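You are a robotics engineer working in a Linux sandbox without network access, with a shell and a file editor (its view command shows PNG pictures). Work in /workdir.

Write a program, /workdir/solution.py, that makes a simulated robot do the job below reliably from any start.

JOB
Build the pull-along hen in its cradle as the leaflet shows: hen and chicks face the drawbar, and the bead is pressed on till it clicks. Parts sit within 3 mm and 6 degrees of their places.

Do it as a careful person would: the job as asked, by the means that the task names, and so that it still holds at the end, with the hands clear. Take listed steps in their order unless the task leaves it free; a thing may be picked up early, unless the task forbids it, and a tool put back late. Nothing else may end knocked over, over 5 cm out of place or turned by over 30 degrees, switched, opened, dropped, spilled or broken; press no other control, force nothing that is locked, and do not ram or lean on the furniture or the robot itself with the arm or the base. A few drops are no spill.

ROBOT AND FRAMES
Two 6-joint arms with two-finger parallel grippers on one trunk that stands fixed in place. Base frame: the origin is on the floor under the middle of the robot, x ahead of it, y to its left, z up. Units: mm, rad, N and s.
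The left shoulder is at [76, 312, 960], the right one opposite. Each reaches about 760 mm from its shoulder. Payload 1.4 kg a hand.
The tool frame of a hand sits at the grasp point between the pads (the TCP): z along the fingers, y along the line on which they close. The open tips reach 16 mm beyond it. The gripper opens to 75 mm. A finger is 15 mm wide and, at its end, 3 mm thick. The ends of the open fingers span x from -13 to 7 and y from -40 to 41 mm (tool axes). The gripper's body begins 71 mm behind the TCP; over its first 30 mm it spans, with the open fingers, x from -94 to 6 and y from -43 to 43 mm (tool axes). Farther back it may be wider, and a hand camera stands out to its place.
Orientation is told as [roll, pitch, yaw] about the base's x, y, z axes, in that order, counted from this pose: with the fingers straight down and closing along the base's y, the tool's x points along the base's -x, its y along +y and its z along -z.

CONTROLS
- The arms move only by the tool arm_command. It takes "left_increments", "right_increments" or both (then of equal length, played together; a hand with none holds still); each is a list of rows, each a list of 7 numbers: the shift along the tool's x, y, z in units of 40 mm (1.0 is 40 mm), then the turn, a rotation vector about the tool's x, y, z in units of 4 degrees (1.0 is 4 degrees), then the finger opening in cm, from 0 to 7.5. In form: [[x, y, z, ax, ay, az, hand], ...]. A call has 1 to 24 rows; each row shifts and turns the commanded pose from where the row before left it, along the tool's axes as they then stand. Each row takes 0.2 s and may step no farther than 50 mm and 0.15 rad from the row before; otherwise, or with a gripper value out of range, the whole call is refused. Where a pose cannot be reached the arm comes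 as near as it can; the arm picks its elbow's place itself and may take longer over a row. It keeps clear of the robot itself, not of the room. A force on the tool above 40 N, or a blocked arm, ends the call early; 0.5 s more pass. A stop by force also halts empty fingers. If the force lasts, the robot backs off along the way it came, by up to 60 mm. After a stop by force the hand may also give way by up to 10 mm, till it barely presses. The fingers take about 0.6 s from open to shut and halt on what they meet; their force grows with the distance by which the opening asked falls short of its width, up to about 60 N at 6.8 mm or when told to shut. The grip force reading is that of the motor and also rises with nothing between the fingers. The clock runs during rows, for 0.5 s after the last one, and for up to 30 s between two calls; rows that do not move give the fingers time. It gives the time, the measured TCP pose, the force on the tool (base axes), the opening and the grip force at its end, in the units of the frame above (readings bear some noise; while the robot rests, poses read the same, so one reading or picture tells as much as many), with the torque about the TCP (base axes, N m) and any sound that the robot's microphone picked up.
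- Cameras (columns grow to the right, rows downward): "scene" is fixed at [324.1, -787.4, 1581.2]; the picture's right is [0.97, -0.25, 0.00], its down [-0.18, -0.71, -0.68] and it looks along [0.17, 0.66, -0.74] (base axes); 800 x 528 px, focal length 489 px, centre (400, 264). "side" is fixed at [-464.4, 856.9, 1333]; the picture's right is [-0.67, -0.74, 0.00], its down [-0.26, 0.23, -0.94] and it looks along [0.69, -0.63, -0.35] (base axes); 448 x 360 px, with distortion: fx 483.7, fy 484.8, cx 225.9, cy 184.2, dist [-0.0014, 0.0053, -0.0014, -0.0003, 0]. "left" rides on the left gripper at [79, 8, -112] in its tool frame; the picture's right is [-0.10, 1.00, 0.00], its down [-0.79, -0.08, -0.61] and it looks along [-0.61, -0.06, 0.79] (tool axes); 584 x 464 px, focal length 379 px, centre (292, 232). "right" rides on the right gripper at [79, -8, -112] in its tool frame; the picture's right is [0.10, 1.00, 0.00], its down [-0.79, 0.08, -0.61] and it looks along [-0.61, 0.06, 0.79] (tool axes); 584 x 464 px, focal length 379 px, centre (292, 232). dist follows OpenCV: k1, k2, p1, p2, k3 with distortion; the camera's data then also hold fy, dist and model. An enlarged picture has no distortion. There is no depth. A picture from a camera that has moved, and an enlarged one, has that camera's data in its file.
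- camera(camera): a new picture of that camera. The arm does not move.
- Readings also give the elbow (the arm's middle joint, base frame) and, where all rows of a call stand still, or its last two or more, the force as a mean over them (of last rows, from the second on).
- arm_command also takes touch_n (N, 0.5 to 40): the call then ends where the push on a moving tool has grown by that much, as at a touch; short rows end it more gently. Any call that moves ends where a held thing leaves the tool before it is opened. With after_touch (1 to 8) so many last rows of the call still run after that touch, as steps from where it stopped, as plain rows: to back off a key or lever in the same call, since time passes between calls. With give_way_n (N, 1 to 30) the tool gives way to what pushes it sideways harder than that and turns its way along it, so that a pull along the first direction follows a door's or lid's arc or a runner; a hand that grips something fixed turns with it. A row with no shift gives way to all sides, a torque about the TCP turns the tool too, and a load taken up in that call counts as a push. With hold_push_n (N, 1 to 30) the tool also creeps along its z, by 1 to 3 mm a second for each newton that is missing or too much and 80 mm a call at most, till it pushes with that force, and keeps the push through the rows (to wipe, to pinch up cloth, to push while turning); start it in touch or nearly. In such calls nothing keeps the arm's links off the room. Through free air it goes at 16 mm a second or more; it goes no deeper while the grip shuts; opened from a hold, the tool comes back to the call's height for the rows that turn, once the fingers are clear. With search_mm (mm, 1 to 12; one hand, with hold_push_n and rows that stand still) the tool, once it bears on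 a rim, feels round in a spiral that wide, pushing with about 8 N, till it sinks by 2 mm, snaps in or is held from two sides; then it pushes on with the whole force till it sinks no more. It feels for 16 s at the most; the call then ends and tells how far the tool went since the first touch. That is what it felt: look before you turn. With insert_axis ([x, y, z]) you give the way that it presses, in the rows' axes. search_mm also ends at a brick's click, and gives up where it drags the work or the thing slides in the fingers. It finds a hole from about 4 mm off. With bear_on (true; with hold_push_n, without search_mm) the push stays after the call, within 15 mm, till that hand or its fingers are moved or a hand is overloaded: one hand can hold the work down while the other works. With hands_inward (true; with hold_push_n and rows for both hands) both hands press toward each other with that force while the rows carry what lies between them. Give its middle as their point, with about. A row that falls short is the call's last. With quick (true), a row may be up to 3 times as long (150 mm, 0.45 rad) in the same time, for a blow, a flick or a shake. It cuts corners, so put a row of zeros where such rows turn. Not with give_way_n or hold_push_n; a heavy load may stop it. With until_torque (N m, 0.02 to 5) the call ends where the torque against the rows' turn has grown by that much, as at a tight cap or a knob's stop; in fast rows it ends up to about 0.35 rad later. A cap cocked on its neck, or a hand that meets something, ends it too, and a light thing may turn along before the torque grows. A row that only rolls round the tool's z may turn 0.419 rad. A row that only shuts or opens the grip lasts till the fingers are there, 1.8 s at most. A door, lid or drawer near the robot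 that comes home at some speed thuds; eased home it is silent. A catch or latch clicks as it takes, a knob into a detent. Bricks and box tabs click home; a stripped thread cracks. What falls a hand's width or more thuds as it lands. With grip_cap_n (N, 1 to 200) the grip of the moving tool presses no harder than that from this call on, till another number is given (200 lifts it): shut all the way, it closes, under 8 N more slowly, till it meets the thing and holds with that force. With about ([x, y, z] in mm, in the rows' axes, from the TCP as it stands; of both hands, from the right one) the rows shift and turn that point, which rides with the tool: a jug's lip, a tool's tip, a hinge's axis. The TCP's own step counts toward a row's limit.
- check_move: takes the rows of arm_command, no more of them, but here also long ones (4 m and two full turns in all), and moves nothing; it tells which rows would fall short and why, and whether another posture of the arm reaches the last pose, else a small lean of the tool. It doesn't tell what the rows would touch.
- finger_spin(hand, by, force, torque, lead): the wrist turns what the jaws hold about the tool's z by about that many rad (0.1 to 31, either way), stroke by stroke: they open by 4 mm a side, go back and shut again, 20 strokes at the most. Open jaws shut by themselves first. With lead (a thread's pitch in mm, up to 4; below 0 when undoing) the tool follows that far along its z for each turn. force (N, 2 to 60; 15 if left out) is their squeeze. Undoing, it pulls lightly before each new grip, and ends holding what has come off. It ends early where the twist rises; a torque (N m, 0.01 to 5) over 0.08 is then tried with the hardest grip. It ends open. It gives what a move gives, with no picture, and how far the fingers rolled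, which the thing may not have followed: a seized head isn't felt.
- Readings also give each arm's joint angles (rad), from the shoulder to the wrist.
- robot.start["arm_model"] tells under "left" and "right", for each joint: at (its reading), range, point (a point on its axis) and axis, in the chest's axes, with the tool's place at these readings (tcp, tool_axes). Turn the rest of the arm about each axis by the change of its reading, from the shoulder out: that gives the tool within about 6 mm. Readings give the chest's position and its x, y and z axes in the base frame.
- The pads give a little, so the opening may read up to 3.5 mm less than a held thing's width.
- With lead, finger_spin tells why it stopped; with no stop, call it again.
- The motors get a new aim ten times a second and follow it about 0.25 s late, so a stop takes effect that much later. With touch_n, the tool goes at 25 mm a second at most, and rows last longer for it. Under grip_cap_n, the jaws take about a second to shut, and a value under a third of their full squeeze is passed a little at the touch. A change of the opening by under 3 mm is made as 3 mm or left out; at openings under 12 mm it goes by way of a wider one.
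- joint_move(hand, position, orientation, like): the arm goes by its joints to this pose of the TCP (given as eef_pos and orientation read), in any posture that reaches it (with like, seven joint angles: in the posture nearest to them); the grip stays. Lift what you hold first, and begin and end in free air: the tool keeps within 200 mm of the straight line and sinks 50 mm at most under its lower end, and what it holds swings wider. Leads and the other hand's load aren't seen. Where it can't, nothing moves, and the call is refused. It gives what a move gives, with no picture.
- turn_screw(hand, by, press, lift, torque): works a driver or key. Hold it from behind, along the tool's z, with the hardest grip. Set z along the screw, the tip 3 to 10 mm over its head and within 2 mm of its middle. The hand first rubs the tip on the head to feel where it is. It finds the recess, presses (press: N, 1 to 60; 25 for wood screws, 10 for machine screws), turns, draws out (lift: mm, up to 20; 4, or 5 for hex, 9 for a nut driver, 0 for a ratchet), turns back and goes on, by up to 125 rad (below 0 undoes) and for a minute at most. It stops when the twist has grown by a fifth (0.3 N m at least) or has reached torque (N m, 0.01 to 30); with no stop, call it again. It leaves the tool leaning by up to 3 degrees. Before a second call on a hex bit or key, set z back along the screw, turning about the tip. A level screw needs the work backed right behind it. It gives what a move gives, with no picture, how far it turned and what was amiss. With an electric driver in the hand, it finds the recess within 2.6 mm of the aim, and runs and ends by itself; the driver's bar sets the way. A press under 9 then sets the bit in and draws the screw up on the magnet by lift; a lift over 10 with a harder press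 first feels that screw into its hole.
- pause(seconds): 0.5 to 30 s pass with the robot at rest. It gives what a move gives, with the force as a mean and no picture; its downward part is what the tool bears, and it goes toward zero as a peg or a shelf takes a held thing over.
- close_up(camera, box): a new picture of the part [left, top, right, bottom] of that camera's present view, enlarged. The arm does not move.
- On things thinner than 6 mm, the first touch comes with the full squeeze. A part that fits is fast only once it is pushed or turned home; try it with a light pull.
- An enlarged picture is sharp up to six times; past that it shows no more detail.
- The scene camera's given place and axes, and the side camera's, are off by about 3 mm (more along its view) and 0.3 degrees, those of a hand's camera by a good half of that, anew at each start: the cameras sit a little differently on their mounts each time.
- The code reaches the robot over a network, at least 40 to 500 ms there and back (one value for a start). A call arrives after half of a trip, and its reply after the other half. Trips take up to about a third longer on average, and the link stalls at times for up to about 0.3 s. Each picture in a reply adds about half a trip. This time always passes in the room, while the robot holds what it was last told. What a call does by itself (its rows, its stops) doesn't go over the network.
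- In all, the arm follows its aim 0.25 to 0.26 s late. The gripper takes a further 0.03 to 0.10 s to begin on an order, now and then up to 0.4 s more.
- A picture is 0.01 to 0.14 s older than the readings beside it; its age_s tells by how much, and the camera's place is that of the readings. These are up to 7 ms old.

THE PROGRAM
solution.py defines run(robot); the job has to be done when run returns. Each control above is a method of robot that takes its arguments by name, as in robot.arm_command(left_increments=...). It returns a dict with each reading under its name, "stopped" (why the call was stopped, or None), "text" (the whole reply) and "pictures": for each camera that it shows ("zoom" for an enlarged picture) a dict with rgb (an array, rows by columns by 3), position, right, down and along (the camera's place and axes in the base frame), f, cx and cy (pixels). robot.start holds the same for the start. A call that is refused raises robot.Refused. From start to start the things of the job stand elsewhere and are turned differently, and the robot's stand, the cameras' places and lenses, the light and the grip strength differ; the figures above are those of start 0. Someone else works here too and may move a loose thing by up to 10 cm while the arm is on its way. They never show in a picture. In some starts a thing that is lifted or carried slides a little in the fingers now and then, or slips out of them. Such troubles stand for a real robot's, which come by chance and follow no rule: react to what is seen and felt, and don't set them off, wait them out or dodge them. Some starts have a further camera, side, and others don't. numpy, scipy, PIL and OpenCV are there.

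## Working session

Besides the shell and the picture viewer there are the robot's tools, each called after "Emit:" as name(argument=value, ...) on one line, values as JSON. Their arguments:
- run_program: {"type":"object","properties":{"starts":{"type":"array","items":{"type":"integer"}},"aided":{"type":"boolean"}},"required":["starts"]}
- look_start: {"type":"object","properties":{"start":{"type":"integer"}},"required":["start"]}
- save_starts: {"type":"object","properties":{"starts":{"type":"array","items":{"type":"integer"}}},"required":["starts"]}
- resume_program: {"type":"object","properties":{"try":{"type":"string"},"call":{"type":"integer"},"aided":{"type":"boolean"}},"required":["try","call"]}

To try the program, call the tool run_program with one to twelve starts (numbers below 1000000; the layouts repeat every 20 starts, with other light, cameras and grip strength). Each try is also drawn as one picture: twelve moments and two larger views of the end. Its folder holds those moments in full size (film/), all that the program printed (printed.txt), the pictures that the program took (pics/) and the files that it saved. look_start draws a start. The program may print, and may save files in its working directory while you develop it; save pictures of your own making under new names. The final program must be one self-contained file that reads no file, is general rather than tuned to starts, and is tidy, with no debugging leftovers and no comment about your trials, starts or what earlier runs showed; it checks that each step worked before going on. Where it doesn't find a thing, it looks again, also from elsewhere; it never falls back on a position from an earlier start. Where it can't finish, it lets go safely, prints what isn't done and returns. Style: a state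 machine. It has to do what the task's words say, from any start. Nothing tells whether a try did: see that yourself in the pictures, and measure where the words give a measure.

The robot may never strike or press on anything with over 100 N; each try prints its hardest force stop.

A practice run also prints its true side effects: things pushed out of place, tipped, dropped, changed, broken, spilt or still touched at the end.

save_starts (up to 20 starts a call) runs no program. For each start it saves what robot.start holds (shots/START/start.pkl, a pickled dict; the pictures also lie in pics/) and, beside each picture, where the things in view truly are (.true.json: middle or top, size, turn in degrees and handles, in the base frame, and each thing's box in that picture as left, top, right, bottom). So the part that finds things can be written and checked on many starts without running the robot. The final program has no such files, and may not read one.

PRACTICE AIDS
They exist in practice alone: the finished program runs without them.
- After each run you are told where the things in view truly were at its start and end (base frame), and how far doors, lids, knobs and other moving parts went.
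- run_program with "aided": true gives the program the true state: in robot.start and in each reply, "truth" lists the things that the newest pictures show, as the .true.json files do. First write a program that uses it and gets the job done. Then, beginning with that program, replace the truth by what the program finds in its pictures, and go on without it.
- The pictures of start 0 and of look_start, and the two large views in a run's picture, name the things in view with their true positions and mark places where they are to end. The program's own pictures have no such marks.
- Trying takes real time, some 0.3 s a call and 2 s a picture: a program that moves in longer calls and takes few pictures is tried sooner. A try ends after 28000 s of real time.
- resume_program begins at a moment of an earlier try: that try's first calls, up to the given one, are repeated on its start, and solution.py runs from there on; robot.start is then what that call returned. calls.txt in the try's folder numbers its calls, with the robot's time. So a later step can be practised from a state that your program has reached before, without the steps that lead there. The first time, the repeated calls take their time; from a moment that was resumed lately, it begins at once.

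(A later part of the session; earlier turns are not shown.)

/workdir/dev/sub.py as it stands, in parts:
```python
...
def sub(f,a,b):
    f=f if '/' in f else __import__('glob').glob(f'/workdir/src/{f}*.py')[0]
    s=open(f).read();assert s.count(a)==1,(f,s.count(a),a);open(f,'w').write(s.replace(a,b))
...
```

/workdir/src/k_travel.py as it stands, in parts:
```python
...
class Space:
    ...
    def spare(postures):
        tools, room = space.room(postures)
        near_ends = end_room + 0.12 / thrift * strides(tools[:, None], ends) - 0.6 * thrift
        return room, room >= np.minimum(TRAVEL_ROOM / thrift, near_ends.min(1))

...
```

```bash
cd /workdir && wc -l src/*.py && cat src/k_travel.py
```

```text
   106 src/a_math.py
    76 src/b_kin.py
   135 src/c_shape.py
   152 src/d_parts.py
   350 src/e_vision.py
    64 src/f_belief.py
   190 src/g_arm.py
   215 src/h_cell.py
   120 src/i_find.py
   192 src/i_hunt.py
   301 src/i_plan.py
   390 src/j_route.py
   331 src/k_travel.py
   122 src/l_search.py
   678 src/m_job.py
  3422 total


# ---------------------------------------------------------------- travelling

TRAVEL_ROOM, AMPLE_ROOM, ELBOW_ROOM = 14.0, 30.0, 45.0
JOINT_LEVERS = np.array([480.0, 480.0, 350.0, 230.0, 180.0, 100.0])


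class Space:
    """The room that an arm, with its load, has among the things and beside the other arm."""

    def __init__(self, cell, arm):
        self.arm, other = arm, arm.other
        load = cell.riding_on(arm)[1:]
        self.load = np.concatenate([place(t.local, t.shape.sparse) for t in load] + [np.zeros((0, 3))])
        self.obstacles = cell.obstacles(load, hand_bodies(other.pose, other.gap))
        self.other_hand, self.other_limbs = hand_balls(other.pose, other.gap), limb_balls(other, other.q)

    def room(self, postures):
        """The tool's pose and the least clearance in each posture. The arms' bulky parts need more."""
        tools = np.array([self.arm.pose_at(q) for q in postures])
        hand, limbs = hand_balls(tools, np.full(len(tools), self.arm.gap)), np.array([limb_balls(self.arm, q) for q in postures])
        laden = np.concatenate([hand, [np.c_[place(T, self.load), np.ones(len(self.load))] for T in tools]], 1)
        balls = np.concatenate([laden, limbs], 1)
        bulky = np.min([between_balls(balls, self.other_limbs), between_balls(limbs, self.other_hand),
                        between_balls(hand[:, PALM], self.other_hand[PALM])], 0)
        return tools, np.min([self.obstacles.clearance(balls, AMPLE_ROOM), between_balls(laden, self.other_hand[PALM]),
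                              bulky - BULK_ROOM + TRAVEL_ROOM, room_at_trunk(laden)], 0)


def detours(arm, q):
    """Postures that lead away from things."""
    tool = arm.pose_at(q)
    inward = unit((arm.chain.foot - tool[:3, 3]) * [1, 1, 0])
    poses = [shifted(tool @ frame(-back * Z), up * Z + near * inward)
             for back, up, near in ((0, 40, 0), (0, 80, 0), (0, 140, 0), (45, 0, 0), (90, 0, 0), (40, 50, 0),
                                    (50, 110, 0), (0, 50, 40), (0, 100, 80), (0, 15, 70), (0, 25, 10), (20, 0, 20))]
    postures, room = arm.reach(np.array(poses))
    return [*postures[room > 2], *(q - [0, lift, 0, 0, 0, 0] for lift in (0.15, 0.35))]


def lane(space, start, goal):
    """Postures between two others that hold the load over the free strip of table before the chassis."""
    tools = np.array([space.arm.pose_at(q) for q in np.linspace(start, goal, 7)])
    tools[:, 0, 3] += LANE - tools[:, 0] @ [*space.load.mean(0), 1]
    postures, room = space.arm.reach(np.concatenate([shifted(tools, (x, 0, z)) for x in (-15, 30) for z in (-25, 10, 45, 90)]))
    return postures[room > 2]


def find_way(space, start, goal, thrift=1.0):
    """Postures that lead from one to the other with room to spare, and the room at each."""
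    ends, end_room = space.room([start, goal])

    def spare(postures):
        tools, room = space.room(postures)
        near_ends = end_room + 0.12 / thrift * strides(tools[:, None], ends) - 0.6 * thrift
        return room, room >= np.minimum(TRAVEL_ROOM / thrift, near_ends.min(1))

    random = np.random.default_rng(int(thrift))
    scattered = (start + (goal - start) * random.random((40, 1)) + random.normal(0, 0.25, (40, 6))
                 - [0, 0.3, 0, 0, 0, 0]).clip(JOINT_RANGE[:, 0] + 0.1, JOINT_RANGE[:, 1] - 0.1)
    laden = len(space.load) > 0
    vias = np.array([*detours(space.arm, start), *detours(space.arm, goal), *scattered,
                     *(lane(space, start, goal) if laden else ())])
    nodes = np.vstack([start, goal, vias[spare(vias)[1] & (vias[:, 2] > ELBOW_ZERO + 2 * LEAST_BEND)]])
    cost, legs = cdist(nodes * JOINT_LEVERS, nodes * JOINT_LEVERS) + 30, {}
    length = cost.copy()
    if laden:
        spots = np.array([place(space.arm.pose_at(q), space.load.mean(0)) for q in nodes])
        cost *= 1 + hazard(np.linspace(spots, spots[:, None], 7)).mean(0)
    while True:
        total, before = dijkstra(cost, indices=0, return_predecessors=True)
        if np.isinf(total[1]):
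            return find_way(space, start, goal, thrift + 1) if thrift < 3 else None
        route = [1]
        while route[0]:
            route.insert(0, before[route[0]])
        steps = list(zip(route, route[1:]))
        for a, b in (step for step in steps if step not in legs):
            postures = np.linspace(nodes[a], nodes[b], int(length[a, b] / 16) + 2)[1:]
            room, enough = spare(postures)
            if not enough.all():
                cost[a, b] = cost[b, a] = np.inf
                break
            legs[a, b] = postures, room
        else:
            return [np.concatenate(part) for part in zip(*(legs[step] for step in steps))]


def follow(arm, postures, room, short):
    """Drives along a way, the slower the less room there is, and stops short of its end."""
    tools = np.array([arm.read] + [arm.chain.tool(q) for q in postures])
    rows = np.cumsum(strides(tools[1:], tools[:-1]) / np.clip(1.5 * room, 10, 45)).astype(int)
    far = np.nonzero(strides(tools[1:], tools[-1]) >= short)[0]
    if len(far):
        kept = np.append(np.nonzero(np.diff(rows[:far[-1] + 1]))[0], far[-1])
        arm.drive(tools[kept + 1], pace=48)
        arm.idle_force = max(arm.idle_force, arm.force)


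def park(cell, arm):
    way = find_way(Space(cell, arm), arm.q, PARKED)
    if way is None:
        raise Setback(f"the {arm.side} arm has no way back")
    follow(arm, *way, 0)


def travel(cell, arm, goal, short=0.0):
    """Takes an arm to a tool pose. An idle arm that is in the way is parked first."""
    posture, room = arm.solve(goal)
    if room < -1:
        raise Setback(f"the {arm.side} arm cannot reach")
    other = arm.other
    idle = len(cell.riding_on(other)) == 1 and other.escape is None and np.abs(other.q - PARKED).max() > 0.1
    crowded = idle and between_balls(arm_balls(arm, goal, arm.gap), arm_balls(other, other.pose, other.gap)) < ELBOW_ROOM
    way = None if crowded else find_way(Space(cell, arm), arm.q, posture)
    if way is None and idle:
        park(cell, other)
        way = find_way(Space(cell, arm), arm.q, posture)
    if way is None:
        raise Impasse(f"the {arm.side} arm has no clear way")
    follow(arm, *way, short)


def set_opening(cell, arm, opening):
    """Opens or shuts an empty hand, after drawing it back from whatever the fingers would meet."""
    if abs(arm.opening - opening) < 1:
        return
    other = arm.other
    obstacles, gaps = cell.obstacles(extra=hand_bodies(other.pose, other.gap)), np.linspace(arm.gap, opening, 12)
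    for q in (arm.q, *detours(arm, arm.q)):
        if obstacles.clearance(hand_balls(np.array([arm.pose_at(q)] * len(gaps)), gaps)).min() > 4:
            if q is not arm.q:
                travel(cell, arm, arm.pose_at(q))
            break
    arm.spread_to(opening)


# ---------------------------------------------------------------- choosing viewpoints

def looking(eye, target):
    return frame(eye, tool_axes(target - eye, -Z + 1e-3 * X))


def in_sight(cell, eye, target, things, unseen):
    """How well some things near a point show from an eye, 0 to 1."""
    lens = dict(rgb=np.zeros((64, 64, 3)), f=32 * np.linalg.norm(target - eye) / (0.7 * WINDOW), cx=32, cy=32)
    view = View(lens, looking(eye, target))
    owners, bodies = cell.bodies()
    everything = Drawing(view, bodies, [i for i, owner in enumerate(owners) if owner is not unseen])
    merit = 1.0
    for thing in things:
        group = [i for i, owner in enumerate(owners) if owner in cell.riding_on(thing)]
        shown = np.isin(everything.owners[everything.face], group).sum()
        merit *= shown / max(np.count_nonzero(Drawing(view, bodies, group).face), 1)
    return merit


def onlookers(cell, target, things):
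    """The fixed cameras that have a fair view of some things near a point."""
    return [name for name, camera in cell.cameras.items() if camera.parent is None and camera.covers(target)
            and in_sight(cell, camera.pose[:3, 3], target, things, None) > 0.35]


def crossing(rays, across):
    """How far rays are from running along any of some directions, 0 to 1."""
    return np.prod([np.linalg.norm(np.cross(rays, unit(a)), axis=-1) for a in across], 0) * np.ones(len(rays))


def viewpoint(cell, arm, target, things, across, distances, work):
    """A tool pose, clear of the other tool's poses, from which things near a point show well; and how well."""
    random, count = np.random.default_rng(0), 6000
    mount = cell.cameras[arm.side].local
    aside = np.c_[random.uniform(-20, -8, count), random.uniform(-10, 10, count), np.zeros(count)] * DEGREE
    turns = Rotation.random(count, random_state=0)
    eyes = frames(target - turns.apply(Z) * random.uniform(*distances, (count, 1)),
                  (turns * Rotation.from_rotvec(aside)).as_matrix())
    tools = eyes @ inv(mount)
    effort = strain(arm, tools) + np.linalg.norm((arm.reach(tools)[0] - arm.q) * JOINT_LEVERS, axis=1) / 900
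    far = np.linalg.norm(eyes[:, :3, 3] - target, axis=1)
    rays = unit(eyes[:, :3, 3] - target)
    hoped = crossing(rays, across) * np.exp(-effort / 12) * (distances[0] / far) ** 0.4 * (rays[:, 2] > 0.12)
    hoped *= tools[:, 2, 3] > TABLE + 2 * max((t.shape.radius for t in cell.things if t.kind in PINCHES and not t.known), default=0)
    other = np.vstack([arm_balls(arm.other, T, arm.other.gap) for T in (arm.other.pose, *work)])
    space, best = Space(cell, arm), (None, 0.0)
    for _ in range(90):
        k = hoped.argmax()
        if hoped[k] <= best[1]:
            break
        if (between_balls(arm_balls(arm, tools[k], WIDE_OPEN), other) > ELBOW_ROOM + 5
                and space.room([arm.reach(tools[k])[0]])[1][0] > 25):
            merit = hoped[k] * in_sight(cell, eyes[k, :3, 3], target, things, arm)
            best = max(best, (tools[k], merit), key=lambda pair: pair[1])
            hoped[rays @ rays[k] > np.cos(12 * DEGREE)] = 0
        hoped[k] = 0
    return best


def post_observer(cell, arm, target, things, across=(), distances=(200, 400), work=()):
    """Takes an idle arm to where its camera sees things well, and tells whether there is such a place."""
    goal, merit = viewpoint(cell, arm, target, things, across, distances, work)
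    if merit > 0.05:
        set_opening(cell, arm, WIDE_OPEN)
        travel(cell, arm, goal)
    return merit > 0.05


# ---------------------------------------------------------------- pressing with the fingertips

HOLD_OFFSET, HOLD_FORCE = 18.0, 26.0
FIRM, HARDEST = 20.0, 32.0
PUSHING_GAP = 6.0


def fingertip(axes):
    """The point of shut fingers that meets a level face first."""
    return [1.4, 0, TIP + 0.8] - np.multiply.outer(np.clip(30 * axes[..., 2, 0], -5, 5), X)


def bearing_pose(cell, arm, spots, others):
    """Where shut fingertips can bear down on one of some spots, clear of the other tool's poses; and the cost."""
    random, count = np.random.default_rng(0), 5000
    angles = random.uniform(-1, 1, (count, 3)) * [180, 60, 10 if len(spots) == 1 else 30]
    axes = Rotation.from_euler("ZYX", angles, degrees=True).as_matrix() @ HAND_DOWN
    tools = frames(random.choice(spots, count) - np.einsum("nij,nj->ni", axes, fingertip(axes)), axes)
    cost = strain(arm, tools, 20 * Z) + 12 * (1 + tools[:, 2, 2])
    other = np.vstack([arm_balls(arm.other, T, arm.other.gap + LEAVING_PLAY) for T in others])
    order = np.argsort(cost)[:min(300, np.isfinite(cost).sum())]
    if len(order):
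        order = order[cell.obstacles().clearance(hand_balls(shifted(tools[order], 7 * Z), 0 * order)) > 4.5]
    room = np.array([between_balls(bulk_balls(arm, T), other) for T in tools[order]])
    if not np.any(room > BULK_ROOM):
        return None, np.inf
    cost = np.where(room > BULK_ROOM, cost[order] + 100 / np.clip(room, 1, 120), np.inf)
    return tools[order[cost.argmin()]], cost.min()


def come_to_bear(cell, arm, pose):
    """Brings shut fingertips to just above a pose."""
    set_opening(cell, arm, 0)
    travel(cell, arm, shifted(pose, 28 * Z))
    arm.escape = 30 * Z
    arm.settle(shifted(pose, 8 * Z), (1.5, 1.5, 3), fingertip(pose), np.eye(3))


def bear_down(arm, pose, depth):
    """Presses ever harder with the fingertips until they have sunk by some depth, and tells how far they sank."""
    tip, force, sunk = fingertip(pose), 8.0, 0.0
    for _ in range(15):
        arm.press(shifted(pose, -(sunk + 1) * Z), -force * Z, tip)
        miss = arm.miss(pose, tip)
        if np.linalg.norm(miss[:2]) > 7:
            break
        moving, sunk = -miss[2] > sunk + 1.2, max(sunk, -miss[2])
        if sunk > depth + 1 or not moving and force >= (FIRM if sunk > depth - 2.5 else HARDEST):
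            break
        force += 3 * (not moving)
    return sunk


def holding_pose(cell, arm, side, work):
    """Where an arm can press on one side of the chassis while the other works; None if nowhere."""
    spots = place(cell.chassis.pose, [(side * HOLD_OFFSET, y, 0) for y in range(-165, 135, 3)])
    return bearing_pose(cell, arm, spots, work)[0]


def hold_down(cell, arm, side, work):
    """Presses on one side of the chassis until the arm is told to get clear; tells whether there is room to."""
    pose = holding_pose(cell, arm, side, work)
    if pose is not None:
        come_to_bear(cell, arm, pose)
        arm.go(pose, pace=3, pressing=True)
        arm.press(pose, -HOLD_FORCE * Z, fingertip(pose))
        cell.chassis.jostle()
    return pose is not None


def touching_poses(arm, spot, obstacles):
    """Poses in which an arm has room to bring its fingertips down to a spot."""
    axes = Rotation.random(40000, random_state=0).as_matrix()
    tools = frames(spot - np.einsum("nij,nj->ni", axes, fingertip(axes)), axes)
    tools = tools[np.isfinite(strain(arm, tools, 28 * Z)) & (tools[:, 2, 2] < -0.4)]
    if len(tools):
        hands = hand_balls(tools, np.full(len(tools), PUSHING_GAP))
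        tools[:, 2, 3] += spot[2] - (hands[..., 2] - hands[..., 3]).min(1)
        tools = tools[obstacles.clearance(hands[:, PALM]) > 0]
    return tools


def slides(arm, part, obstacles):
    """Ways for an arm's fingertips to push a lying part: the cost, their first pose, their stroke, the part's shift."""
    random, count = np.random.default_rng(0), 8000
    points, itself = place(part.pose, part.shape.sparse), Obstacles([(part.shape, part.pose)])
    middle = np.r_[points[:, :2].mean(0), max(points[:, 2].min(), TABLE) + 2]
    tools = touching_poses(arm, middle, obstacles)
    if not len(tools):
        return
    shifts = random.normal(0, 75, (count, 3)) * [1, 1, 0]
    tools = shifted(random.choice(tools, count), -unit(shifts) * random.uniform(8, part.shape.radius + 25, (count, 1)))
    cost = strain(arm, tools, 28 * Z) + strain(arm, shifted(tools, shifts), 28 * Z) + 6 * (1 + tools[:, 2, 2])
    ends, margin = (middle + shifts)[:, :2], part.shape.radius + 25
    sane = np.all((ends > WHOLE_TABLE[0] + margin) & (ends < WHOLE_TABLE[1] - [0, margin]), 1)
    sane &= np.isfinite(cost) & (np.linalg.norm(shifts, axis=1) > 20)
    body = np.c_[points, np.ones(len(points))][points[:, 2] > middle[2] + 2]
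    least, shares, reached = min(obstacles.clearance(body) - 0.5, 2), np.linspace(0, 1, 12)[:, None, None], set()
    for k in (k for k in np.argsort(cost) if sane[k] and tuple(shifts[k] // 20) not in reached):
        hand, shift = hand_balls(tools[k], PUSHING_GAP), np.append(shifts[k], 0)
        if itself.clearance(hand) > 3 and obstacles.clearance(hand) > 1.2:
            run_up = 2 * np.argmax(itself.clearance(hand + 22 * shares * unit(shift)) < 0)
            stroke = shift + run_up * unit(shift)
            if (run_up and obstacles.clearance(hand + shares * stroke).min() > 1.2
                    and obstacles.clearance(body + shares * shift).min() > least):
                reached.add(tuple(shifts[k] // 20))
                yield cost[k], tools[k], stroke[:3], shifts[k]


def best_slide(cell, part):
    """The arm and its way to push a fallen part to where it offers the most grips, or else far."""
    obstacles, grips, plans = cell.obstacles([part]), grips_for(part.kind, True), []
    some = Grips(grips.frames[::5], grips.widths[::5], grips.costs[::5])
    obstacles.depth += 20
    for arm in cell.arms.values():
        for cost, tool, stroke, shift in slides(arm, part, obstacles):
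            poses = shifted(part.pose, shift) @ likenesses(part.kind)[::3]
            offered = Stop(arm, some, poses, 0, 20 * Z, TAKING_PLAY, obstacles, 0.4).workable(2)
            length = np.linalg.norm(shift)
            merit = np.log(np.exp(-offered.costs / 4).sum()) - length / 150 if len(offered.costs) else length / 100 - 20
            plans.append((merit - cost / 10 - shift[0] / 50, arm, tool, stroke, shift))
    if not plans:
        raise Setback(f"the {part.kind} lies out of reach")
    return max(plans, key=lambda plan: plan[0])[1:]
```

```bash
cd /workdir && diff -r /tmp/src_062 src | head -150; cat dev/t63.py
```

```text
diff -r /tmp/src_062/i_plan.py src/i_plan.py
6c6
< TRUNK_FRONT, TRUNK_TOP = 160.0, 960.0
---
> TRUNK_FRONT, TRUNK_TOP, LANE = 160.0, 960.0, 455.0
71a72,76
> 
> 
> def hazard(points):
>     """How hard it is to get back a part that falls from there: off the table, behind the chassis, or from high up."""
>     return np.interp(points[..., 0] - LANE, (-120, -30, 30, 150), (6, 0, 0, 4)) + np.maximum(points[..., 2] - 820, 0) / 50
diff -r /tmp/src_062/j_route.py src/j_route.py
196c196
<     effort = strain(giver, tools) + (tools[:, 2, 3] - 830) / 90 + np.where(tools[:, 2, 2] < 0.3, 0, np.inf)
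---
>     effort = strain(giver, tools) + hazard(tools[:, :3, 3]) / 2 + np.where(tools[:, 2, 2] < 0.3, 0, np.inf)
diff -r /tmp/src_062/k_travel.py src/k_travel.py
41a42,49
> def lane(space, start, goal):
>     """Postures between two others that hold the load over the free strip of table before the chassis."""
>     tools = np.array([space.arm.pose_at(q) for q in np.linspace(start, goal, 7)])
>     tools[:, 0, 3] += LANE - tools[:, 0] @ [*space.load.mean(0), 1]
>     postures, room = space.arm.reach(np.concatenate([shifted(tools, (x, 0, z)) for x in (-15, 30) for z in (-25, 10, 45, 90)]))
>     return postures[room > 2]
> 
> 
54c62,64
<     vias = np.array([*detours(space.arm, start), *detours(space.arm, goal), *scattered])
---
>     laden = len(space.load) > 0
>     vias = np.array([*detours(space.arm, start), *detours(space.arm, goal), *scattered,
>                      *(lane(space, start, goal) if laden else ())])
56a67,70
>     length = cost.copy()
>     if laden:
>         spots = np.array([place(space.arm.pose_at(q), space.load.mean(0)) for q in nodes])
>         cost *= 1 + hazard(np.linspace(spots, spots[:, None], 7)).mean(0)
66c80
<             postures = np.linspace(nodes[a], nodes[b], int(cost[a, b] / 16) + 2)[1:]
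---
>             postures = np.linspace(nodes[a], nodes[b], int(length[a, b] / 16) + 2)[1:]
diff -r /tmp/src_062/m_job.py src/m_job.py
613a614,615
>         if part:
>             part.holder.shut(GRIP_FORCE)
"carrying ways, offline"
from t18 import *
for st in map(int,sys.argv[1:]):
  for name in ['rear right wheel','front left wheel','front right linchpin','drawbar','hen','right wing','blue feather','comb','first chick','third chick']:
    job,seat,p=upto(st,name);cell=job.cell
    for a in cell.arms.values(): a.q=PARKED;a.read=a.chain.tool(a.q)
    p,m=job.best_move([p])
    if not p: continue
    a=m.arm;T=shifted(p.pose@m.grip,way_out(p.seat,p.pose));a.q=a.solve(T)[0];a.read=a.chain.tool(a.q);a.gap=m.width-1.5;p.unseat();p.put(a,inv(m.grip),STILL)
    p,m=job.best_move([p])
    if not p: continue
    goal=m.meeting if m.grip is not None else (lambda f:f.aim(f.hover))(Fitting(cell,p,m))
    t=time.time();sp=Space(cell,a);w=find_way(sp,a.q,a.solve(goal)[0]);t=time.time()-t
    P=np.array([place(a.pose_at(q),sp.load.mean(0)) for q in [a.q,*w[0]]])
    print(st,name,len(P),f't {t:.1f}',*[str(x.astype(int)) for x in P[np.linspace(0,len(P)-1,7).astype(int)]])
```

```bash
cd /workdir && cat src/i_plan.py | sed -n 1,175p; cat dev/b
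```

```text
# ---------------------------------------------------------------- keeping clear

TIP, LEAFLET_FRONT, BULK_ROOM = 16.0, 672.0, 36.0
TRUNK_FRONT, TRUNK_TOP, LANE = 160.0, 960.0, 455.0
CAMERA_AT = np.array([79.0, 0.0, -112.0])


def finger_at(z):
    """The finger's span along the tool's x, and its inner and outer face, at some z."""
    return [np.interp(-z, -FINGER[:, 0], column) for column in FINGER[:, 1:].T]


def fill_hand():
    """Balls that fill a shut hand: middle, radius, and the way each goes as the hand opens."""
    balls, z = [], TIP - 1.3
    while z > -62:
        back, front, inner, outer = finger_at(z)
        r = (outer - inner) / 2
        for x in np.linspace(back + r, front - 0.8 * r, int((front - back) / (1.3 * r)) + 1):
            balls += [(x, side * (inner + r), z, 1.05 * r, side) for side in (1, -1)]
        z -= 1.2 * r
    balls += [(x, y, -80, 11, 0) for x in np.linspace(-85, -4, 6) for y in np.linspace(-34, 34, 5)]
    balls += [(x, y, -90, 16, 0) for x in (-80, -44, -9) for y in (-29, 0, 29)]
    balls += [(-44, 0, z, 42, 0) for z in (-125, -160, -195)]
    balls += [(80, y, -112, 17, 0) for y in (-8, 8)] + [(x, 0, -112, 12, 0) for x in (15, 35, 55)]
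    return np.array(balls)


HAND = fill_hand()
PALM = HAND[:, 4] == 0


def hand_balls(tools, gaps):
    """The hand's balls (x, y, z, radius) for some tool poses and openings."""
    local = HAND[:, :3] + np.multiply.outer(np.asarray(gaps) / 2, np.outer(HAND[:, 4], Y))
    middles = local @ np.swapaxes(tools[..., :3, :3], -1, -2) + tools[..., None, :3, 3]
    return np.concatenate([middles, np.broadcast_to(HAND[:, 3:4], middles.shape[:-1] + (1,))], -1)


def limb_balls(arm, q):
    return np.array([(*(start + (end - start) * (k + 1) / count), radius)
                     for (start, end), (radius, length) in zip(arm.chain.limbs(q), LIMBS.values())
                     for count in [round(length / 38)] for k in range(count)])


def arm_balls(arm, tool, gap):
    return np.vstack([hand_balls(tool, gap), limb_balls(arm, arm.chain.solve(tool)[0])])


def bulk_balls(arm, tool):
    """An arm without its fingers."""
    return np.vstack([hand_balls(tool, 0.0)[PALM], limb_balls(arm, arm.chain.solve(tool)[0])])


def between_balls(these, those):
    """The least distance between two sets of balls; the first may be a stack of sets."""
    far = np.linalg.norm(these[..., None, :3] - those[:, :3], axis=-1)
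    return (far - these[..., None, 3] - those[:, 3]).min((-1, -2))


def room_in_cell(balls, depth):
    """The room above the table and before the leaflet, which leans somewhere beyond that depth."""
    x, y, z, radius = np.moveaxis(balls, -1, 0)
    leaflet = np.maximum(depth + 0.3 * (z - TABLE) - x, np.maximum(y - 110, -320 - y))
    return np.minimum(z - TABLE, leaflet) - radius


def room_at_trunk(balls):
    return (np.maximum(balls[..., 0] - TRUNK_FRONT, balls[..., 2] - TRUNK_TOP) - balls[..., 3]).min(-1)


def hazard(points):
    """How hard it is to get back a part that falls from there: off the table, behind the chassis, or from high up."""
    return np.interp(points[..., 0] - LANE, (-120, -30, 30, 150), (6, 0, 0, 4)) + np.maximum(points[..., 2] - 820, 0) / 50


class Obstacles:
    """Some bodies, each a (shape, pose) pair, in a cell of some depth or by themselves."""

    def __init__(self, bodies, depth=None):
        self.depth = depth
        self.fine, self.coarse = (
            cKDTree(np.concatenate([place(pose, getattr(shape, grain)) for shape, pose in bodies] + [[0 * Z]]),
                    balanced_tree=False, compact_nodes=False) for grain in ("cloud", "sparse"))

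    def clearance(self, balls, most=6.0):
        """The least room around each set of balls."""
        room = np.minimum(room_in_cell(balls, self.depth), most) if self.depth else np.full(balls.shape[:-1], float(most))
        radii = balls.reshape(-1, *balls.shape[-2:])[0, :, 3]
        for tree, low, high in ((self.fine, 0, 4), (self.fine, 4, 8), (self.coarse, 8, 20),
                                (self.coarse, 20, 99)):
            chosen = (radii > low) & (radii <= high)
            if chosen.any():
                far = tree.query(balls[..., chosen, :3], eps=0.05,
                                 distance_upper_bound=radii[chosen].max() + most)[0]
                room[..., chosen] = np.minimum(room[..., chosen], far - radii[chosen])
        return room.min(-1)


# ---------------------------------------------------------------- choosing grips

def slanted(degrees):
    """A direction in the plane of an upright part, from its front round to its top."""
    return turn(X, degrees) @ Y


# For each kind: a point between the pads, the line on which they close, and a cost.
PINCHES = {
    "wheel": [((0, 0, 0), Y, 0), ((3, 0, 2), Y, 0.5), ((3, 0, 6), Y, 1.2), ((0, 0, 21), X, 1.5)],
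    "pin": [((0, 0, 27.7), Y, 0), ((0, 0, 30.7), Y, 0.5)],
    "bar": [((0, y, z), X, 0.02 * abs(y - 19) + 0.4 * (z - 6)) for y in (6, 19, 32) for z in (6, 7.5, 9)],
    "bead": [((0, 0, 10.5), Y, 0)],
    "hen": [((0, y, z), X, 0) for y, z in ((40, 106), (-20, 66), (18, 72), (44, 60), (-46, 62))]
           + [((x, 46.9, 106.7), slanted(-22), 1) for x in (-4, 4)] + [((x, 5, 46.5), Y, 6) for x in (-19, 19)],
    "wing": [((0, y, z), X, 0) for y, z in ((4, 10), (17, 9), (-18, 7), (2, -11), (20, -5), (-14, -5))]
            + [((x, -0.6, 8), slanted(-9), 1.5 + 0.2 * abs(x)) for x in (-2.5, 0, 2.5)]
            + [((x, 6, 1), slanted(105), 1 + 0.2 * abs(x)) for x in (-5.5, -4, -2.5, 0, 2.5, 4, 5.5)]
            + [((x, 7.5, -1), slanted(79.5), 14) for x in (-2.5, 2.5)],
    "teal": [((0, -2, 44), X, 0), ((0, -1, 26), X, 0.3), ((0, -1, 10), X, 0.5), ((0, -2, 39.4), Y, 1),
             ((0, -2, 45), Y, 1.2), ((0, -0.3, 10), Y, 1), ((0, -0.6, 16), Y, 1)],
    "orange": [((0, -12, 44), X, 0), ((0, -4, 26), X, 0.3), ((0, -1, 10), X, 0.5),
               ((0, -9.5, 37.4), slanted(21), 1), ((0, -11, 43), slanted(10), 1.2), ((0, -12, 45), slanted(21), 1.2),
               ((0, -1.5, 10), slanted(10), 1), ((0, -2.5, 16), slanted(12), 1)],
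    "blue": [((0, -19, 32), X, 0), ((0, -7, 19), X, 0.3), ((0, -2, 6), X, 0.5), ((0, -12, 26), slanted(45), 1),
             ((0, -17, 30), slanted(41), 1), ((0, -2.5, 10), slanted(18), 1)],
    "comb": [((0, 0.4, 13), X, 0), ((0, 0.4, 9.5), Y, 1.5)],
    "chick": [((0, 7.5, 36), X, 0), ((0, 0, 15), X, 0), ((0, 0, 15.5), Y, 2), ((0, 1, 30), slanted(10), 3)],
}
# Further pinches, for a part that has fallen.
SPARE_PINCHES = {
    "pin": [((0, 0, 10), Y, 3), ((0, 0, PIN_LENGTH / 2), Z, 6)],
    "bar": [((0, y, 5), Z, 2) for y in (-9, 19, 32)],
    "hen": [((0, 0, -10), Y, 5), ((0, -0.5, 1), Y, 5)],
    "wing": [((0, -5.9, -1.3), slanted(96), 3), ((0, 0, 2.8), slanted(27), 4), ((0, 6.1, -2.3), slanted(48), 4)],
    "teal": [((0, -0.8, 27), slanted(6), 3), ((0, 0, -10), Y, 3)],
    "orange": [((0, -4.3, 25.6), slanted(24), 3), ((0, 0, -10), Y, 3)],
    "blue": [((0, -9.2, 21), slanted(39), 3), ((0, 0, -10), Y, 3)],
    "comb": [((0, 0.4, 6), Z, 2), ((0, 0, -8.5), Y, 3), ((0, 5.8, 2.8), slanted(48), 5), ((0, -5.9, 2.3), slanted(132), 5)],
    "chick": [((0, 1.1, 9.4), slanted(12), 3), ((0, 0, -10), Y, 3), ((0, -2.4, 15.9), slanted(153), 5)],
}
ROUND = ("wheel", "pin", "bead")
GRIP_DEPTHS = ((5.0, 0.6), (10.0, 0.0))


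class Grips:
    """Some ways to hold a part: tool frames in its own frame, their widths and their costs."""

    def __init__(self, frames, widths, costs, origins=None):
        self.frames, self.widths, self.costs = np.array(frames), np.array(widths), np.array(costs)
        self.origins = origins


def pad_contacts(points):
    """Where closing fingers meet points given in the tool's axes, and how far from opposite.

    None where a finger would only catch them with its edge or its root.
    """
    x, y, z = points[points[:, 2] < TIP + 0.7].T
    back, front, inner, _ = finger_at(z)
    within = np.minimum(TIP - z, np.minimum(x - back, front - x))
    faces, patches = [], []
    for side in (1, -1):
        height = np.where(within > -0.7, side * y - inner, -np.inf)
        faces.append(side * height.max())
        patches.append(np.c_[x, z][(height > height.max() - 0.6) & (within > 1.5) & (z > TIP - 32)])
    if len(patches[0]) and len(patches[1]):
        return faces, np.arctan2(cKDTree(patches[0]).query(patches[1])[0].min(), faces[0] - faces[1]) / DEGREE
    return None


def approaches(point, closing, cost, fallen):
    """Points and directions for a pinch, with their costs; a lying part is also pinched nearer its top."""
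    start = unit(np.cross(closing, Y if abs(closing[0]) > 0.5 else X))
#!/bin/sh
cd /workdir && python3 dev/mk.py dev/base.py dev/$1.py
```

```bash
cd /workdir && dev/b full; cd dev && python3 -m cProfile -s cumtime t63.py 15 2>&1 | head -50 | cut -c1-220
```

```text
15 rear right wheel 65 t 7.4 [572 272 788] [524 223 817] [480 153 822] [444  40 796] [448 -51 795] [ 443 -146  793] [ 459 -209  785]
15 front left wheel 34 t 1.0 [621 165 789] [585 142 800] [540 120 813] [501 108 823] [474  67 820] [455  20 811] [459   6 785]
15 front right linchpin 51 t 7.1 [483 218 786] [489 214 827] [530 180 831] [567 137 833] [591  95 832] [605  53 829] [610   6 823]
15 drawbar 44 t 3.5 [403 295 764] [439 273 782] [470 206 800] [485 129 820] [494  70 835] [522  69 832] [548  70 826]
15 hen 43 t 37.6 [ 716 -460  834] [ 698 -452  914] [ 678 -414  960] [ 670 -306  932] [ 645 -204  908] [ 604 -111  887] [549 -29 869]
15 right wing 50 t 7.4 [ 567 -441  784] [ 551 -431  801] [ 547 -352  819] [ 526 -266  837] [ 492 -185  848] [473 -88 833] [422  11 827]
15 blue feather 97 t 4.2 [ 635 -521  798] [ 554 -558  845] [ 472 -538  844] [ 441 -466  804] [ 477 -343  822] [ 514 -195  880] [549 -91 911]
15 comb 72 t 5.5 [ 573 -377  784] [ 523 -338  830] [ 493 -270  852] [ 491 -149  857] [495 -60 898] [489   6 950] [549   4 941]
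15 first chick 30 t 2.0 [ 503 -373  795] [ 498 -335  820] [ 485 -288  850] [ 487 -246  865] [ 516 -202  859] [ 539 -153  855] [ 548 -149  830]
15 third chick 27 t 1.3 [ 490 -509  795] [ 493 -467  818] [ 491 -427  840] [ 481 -378  867] [ 500 -342  862] [ 524 -302  848] [ 548 -247  830]
         43441094 function calls (40974918 primitive calls) in 111.422 seconds

   Ordered by: cumulative time

   ncalls  tottime  percall  cumtime  percall filename:lineno(function)
    444/1    0.054    0.000  111.433  111.433 {built-in method builtins.exec}
        1    0.003    0.003  111.433  111.433 t63.py:1(<module>)
       10    0.124    0.012   76.574    7.657 <string>:2341(find_way)
      867    0.021    0.000   75.075    0.087 <string>:2345(spare)
      877    0.329    0.000   75.074    0.086 <string>:2310(room)
     6224   15.930    0.003   39.619    0.006 <string>:1657(between_balls)
       20    0.001    0.000   33.174    1.659 <string>:2928(best_move)
     6929   31.202    0.005   32.148    0.005 <string>:1688(clearance)
   204750    5.550    0.000   24.204    0.000 _linalg.py:2623(norm)
       20    0.000    0.000   22.866    1.143 <string>:2190(first_move)
   695966   20.227    0.000   20.227    0.000 {method 'reduce' of 'numpy.ufunc' objects}
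    24478    0.065    0.000   15.202    0.001 <string>:965(pose_at)
    24581    0.838    0.000   13.914    0.001 <string>:938(_model)
     1344    0.035    0.000   12.995    0.010 <string>:1832(least_room)
        9    0.001    0.000   12.023    1.336 <string>:2172(passed)
       12    0.061    0.005   11.279    0.940 <string>:2086(handovers)
       34    0.002    0.000   10.843    0.319 <string>:2142(carried)
       20    0.003    0.000   10.306    0.515 <string>:2116(__init__)
        8    0.461    0.058    9.574    1.197 <string>:1782(grips_for)
     1314    0.069    0.000    7.981    0.006 <string>:1863(check)
       47    0.100    0.002    7.527    0.160 <string>:1886(best_grip)
       12    0.064    0.005    7.406    0.617 <string>:2070(grip_pairs)
        8    0.000    0.000    7.295    0.912 <string>:2163(relayed)
   202202    2.073    0.000    7.056    0.000 numeric.py:1556(cross)
    24438    2.425    0.000    5.277    0.000 <string>:1755(pad_contacts)
       12    0.008    0.001    5.150    0.429 <string>:2037(room_between_hands)
   104883    2.635    0.000    5.071    0.000 <string>:133(joints)
    73762    0.241    0.000    4.916    0.000 <string>:103(twists)
   613530    1.221    0.000    4.618    0.000 numeric.py:1482(moveaxis)
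    77088    0.344    0.000    4.517    0.000 <string>:119(tool_axes)
    31213    1.756    0.000    4.006    0.000 <string>:1642(limb_balls)
  1231536    1.817    0.000    2.868    0.000 numeric.py:1420(normalize_axis_tuple)
    11057    2.109    0.000    2.601    0.000 <string>:1635(hand_balls)
    17951    1.646    0.000    2.287    0.000 <string>:161(solve)
     9531    0.203    0.000    2.253    0.000 <string>:978(reach)
```

```bash
cd /workdir/dev && cat sub.py && python3 - <<'E'
from sub import *
sub('/workdir/src/i_plan.py','''    far = np.linalg.norm(these[..., None, :3] - those[:, :3], axis=-1)
    return (far - these[..., None, 3] - those[:, 3]).min((-1, -2))
''','''    far = (cdist(these[..., :3].reshape(-1, 3), those[:, :3]) - those[:, 3]).min(1)
    return (far.reshape(these.shape[:-1]) - these[..., 3]).min(-1)
''')
sub('k_','''            room, enough = spare(postures)
            if not enough.all():
''','''            room, enough = spare(postures[::5])
            if enough.all():
                room, enough = spare(postures)
            if not enough.all():
''')
E
cd .. && dev/b full; cd dev && python3 t63.py 15 7 | cut -c1-200
```

```text
import os;os.chdir('/workdir')
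def sub(f,a,b):
    f=f if '/' in f else __import__('glob').glob(f'/workdir/src/{f}*.py')[0]
    s=open(f).read();assert s.count(a)==1,(f,s.count(a),a);open(f,'w').write(s.replace(a,b))
def between(f,a,b,new):
    "replaces from a up to (not including) b"
    f=f if '/' in f else __import__('glob').glob(f'/workdir/src/{f}*.py')[0]
    s=open(f).read();assert s.count(a)==1,(f,s.count(a),a);i=s.index(a);j=s.index(b,i+1) if b else len(s);open(f,'w').write(s[:i]+new+s[j:])
15 rear right wheel 65 t 1.5 [572 272 788] [524 223 817] [480 153 822] [444  40 796] [448 -51 795] [ 443 -146  793] [ 459 -209  785]
15 front left wheel 34 t 0.4 [621 165 789] [585 142 800] [540 120 813] [501 108 823] [474  67 820] [455  20 811] [459   6 785]
15 front right linchpin 51 t 1.7 [483 218 786] [489 214 827] [530 180 831] [567 137 833] [591  95 832] [605  53 829] [610   6 823]
15 drawbar 44 t 1.5 [403 295 764] [439 273 782] [470 206 800] [485 129 820] [494  70 835] [522  69 832] [548  70 826]
15 hen 43 t 4.9 [ 716 -460  834] [ 698 -452  914] [ 678 -414  960] [ 670 -306  932] [ 645 -204  908] [ 604 -111  887] [549 -29 869]
15 right wing 50 t 1.2 [ 567 -441  784] [ 551 -431  801] [ 547 -352  819] [ 526 -266  837] [ 492 -185  848] [473 -88 833] [422  11 827]
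15 blue feather 97 t 1.3 [ 635 -521  798] [ 554 -558  845] [ 472 -538  844] [ 441 -466  804] [ 477 -343  822] [ 514 -195  880] [549 -91 911]
15 comb 72 t 1.4 [ 573 -377  784] [ 523 -338  830] [ 493 -270  852] [ 491 -149  857] [495 -60 898] [489   6 950] [549   4 941]
15 first chick 30 t 0.7 [ 503 -373  795] [ 498 -335  820] [ 485 -288  850] [ 487 -246  865] [ 516 -202  859] [ 539 -153  855] [ 548 -149  830]
15 third chick 27 t 0.7 [ 490 -509  795] [ 493 -467  818] [ 491 -427  840] [ 481 -378  867] [ 500 -342  862] [ 524 -302  848] [ 548 -247  830]
7 rear right wheel 54 t 1.8 [544 253 788] [510 205 817] [498 136 834] [509  30 836] [494 -79 835] [ 452 -186  831] [ 459 -209  785]
7 front left wheel 34 t 0.5 [620 163 789] [583 139 802] [536 118 816] [495 106 828] [469  58 813] [445  14 797] [459   6 785]
7 front right linchpin 65 t 2.1 [473 177 786] [449 112 807] [442  47 823] [463  -1 843] [519  -7 869] [571   0 896] [610   6 823]
7 drawbar 50 t 1.2 [385 304 764] [426 271 784] [460 218 802] [481 149 819] [485  71 835] [518  69 832] [548  70 826]
7 hen 75 t 3.6 [ 626 -485  834] [ 584 -361  876] [ 512 -269  917] [ 471 -171  882] [448 -87 836] [498 -47 867] [549 -29 869]
7 right wing 53 t 1.5 [ 475 -482  784] [ 457 -469  804] [ 447 -427  800] [ 455 -350  792] [ 458 -255  785] [ 441 -151  791] [427 -40 830]
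7 blue feather 80 t 1.3 [ 551 -554  798] [ 484 -555  806] [ 506 -459  813] [ 503 -365  820] [ 478 -282  827] [ 485 -172  924] [549 -91 911]
7 comb 67 t 1.2 [ 475 -417  784] [ 486 -329  824] [ 492 -229  844] [ 491 -131  867] [497 -54 912] [495   6 950] [549   4 941]
7 first chick 41 t 1.8 [ 404 -421  795] [ 442 -368  806] [ 475 -295  821] [ 486 -230  851] [ 498 -198  863] [ 526 -175  848] [ 548 -149  830]
7 third chick 31 t 0.9 [ 406 -557  795] [ 440 -512  818] [ 468 -462  840] [ 491 -410  856] [ 517 -360  848] [ 536 -305  839] [ 548 -247  830]
```

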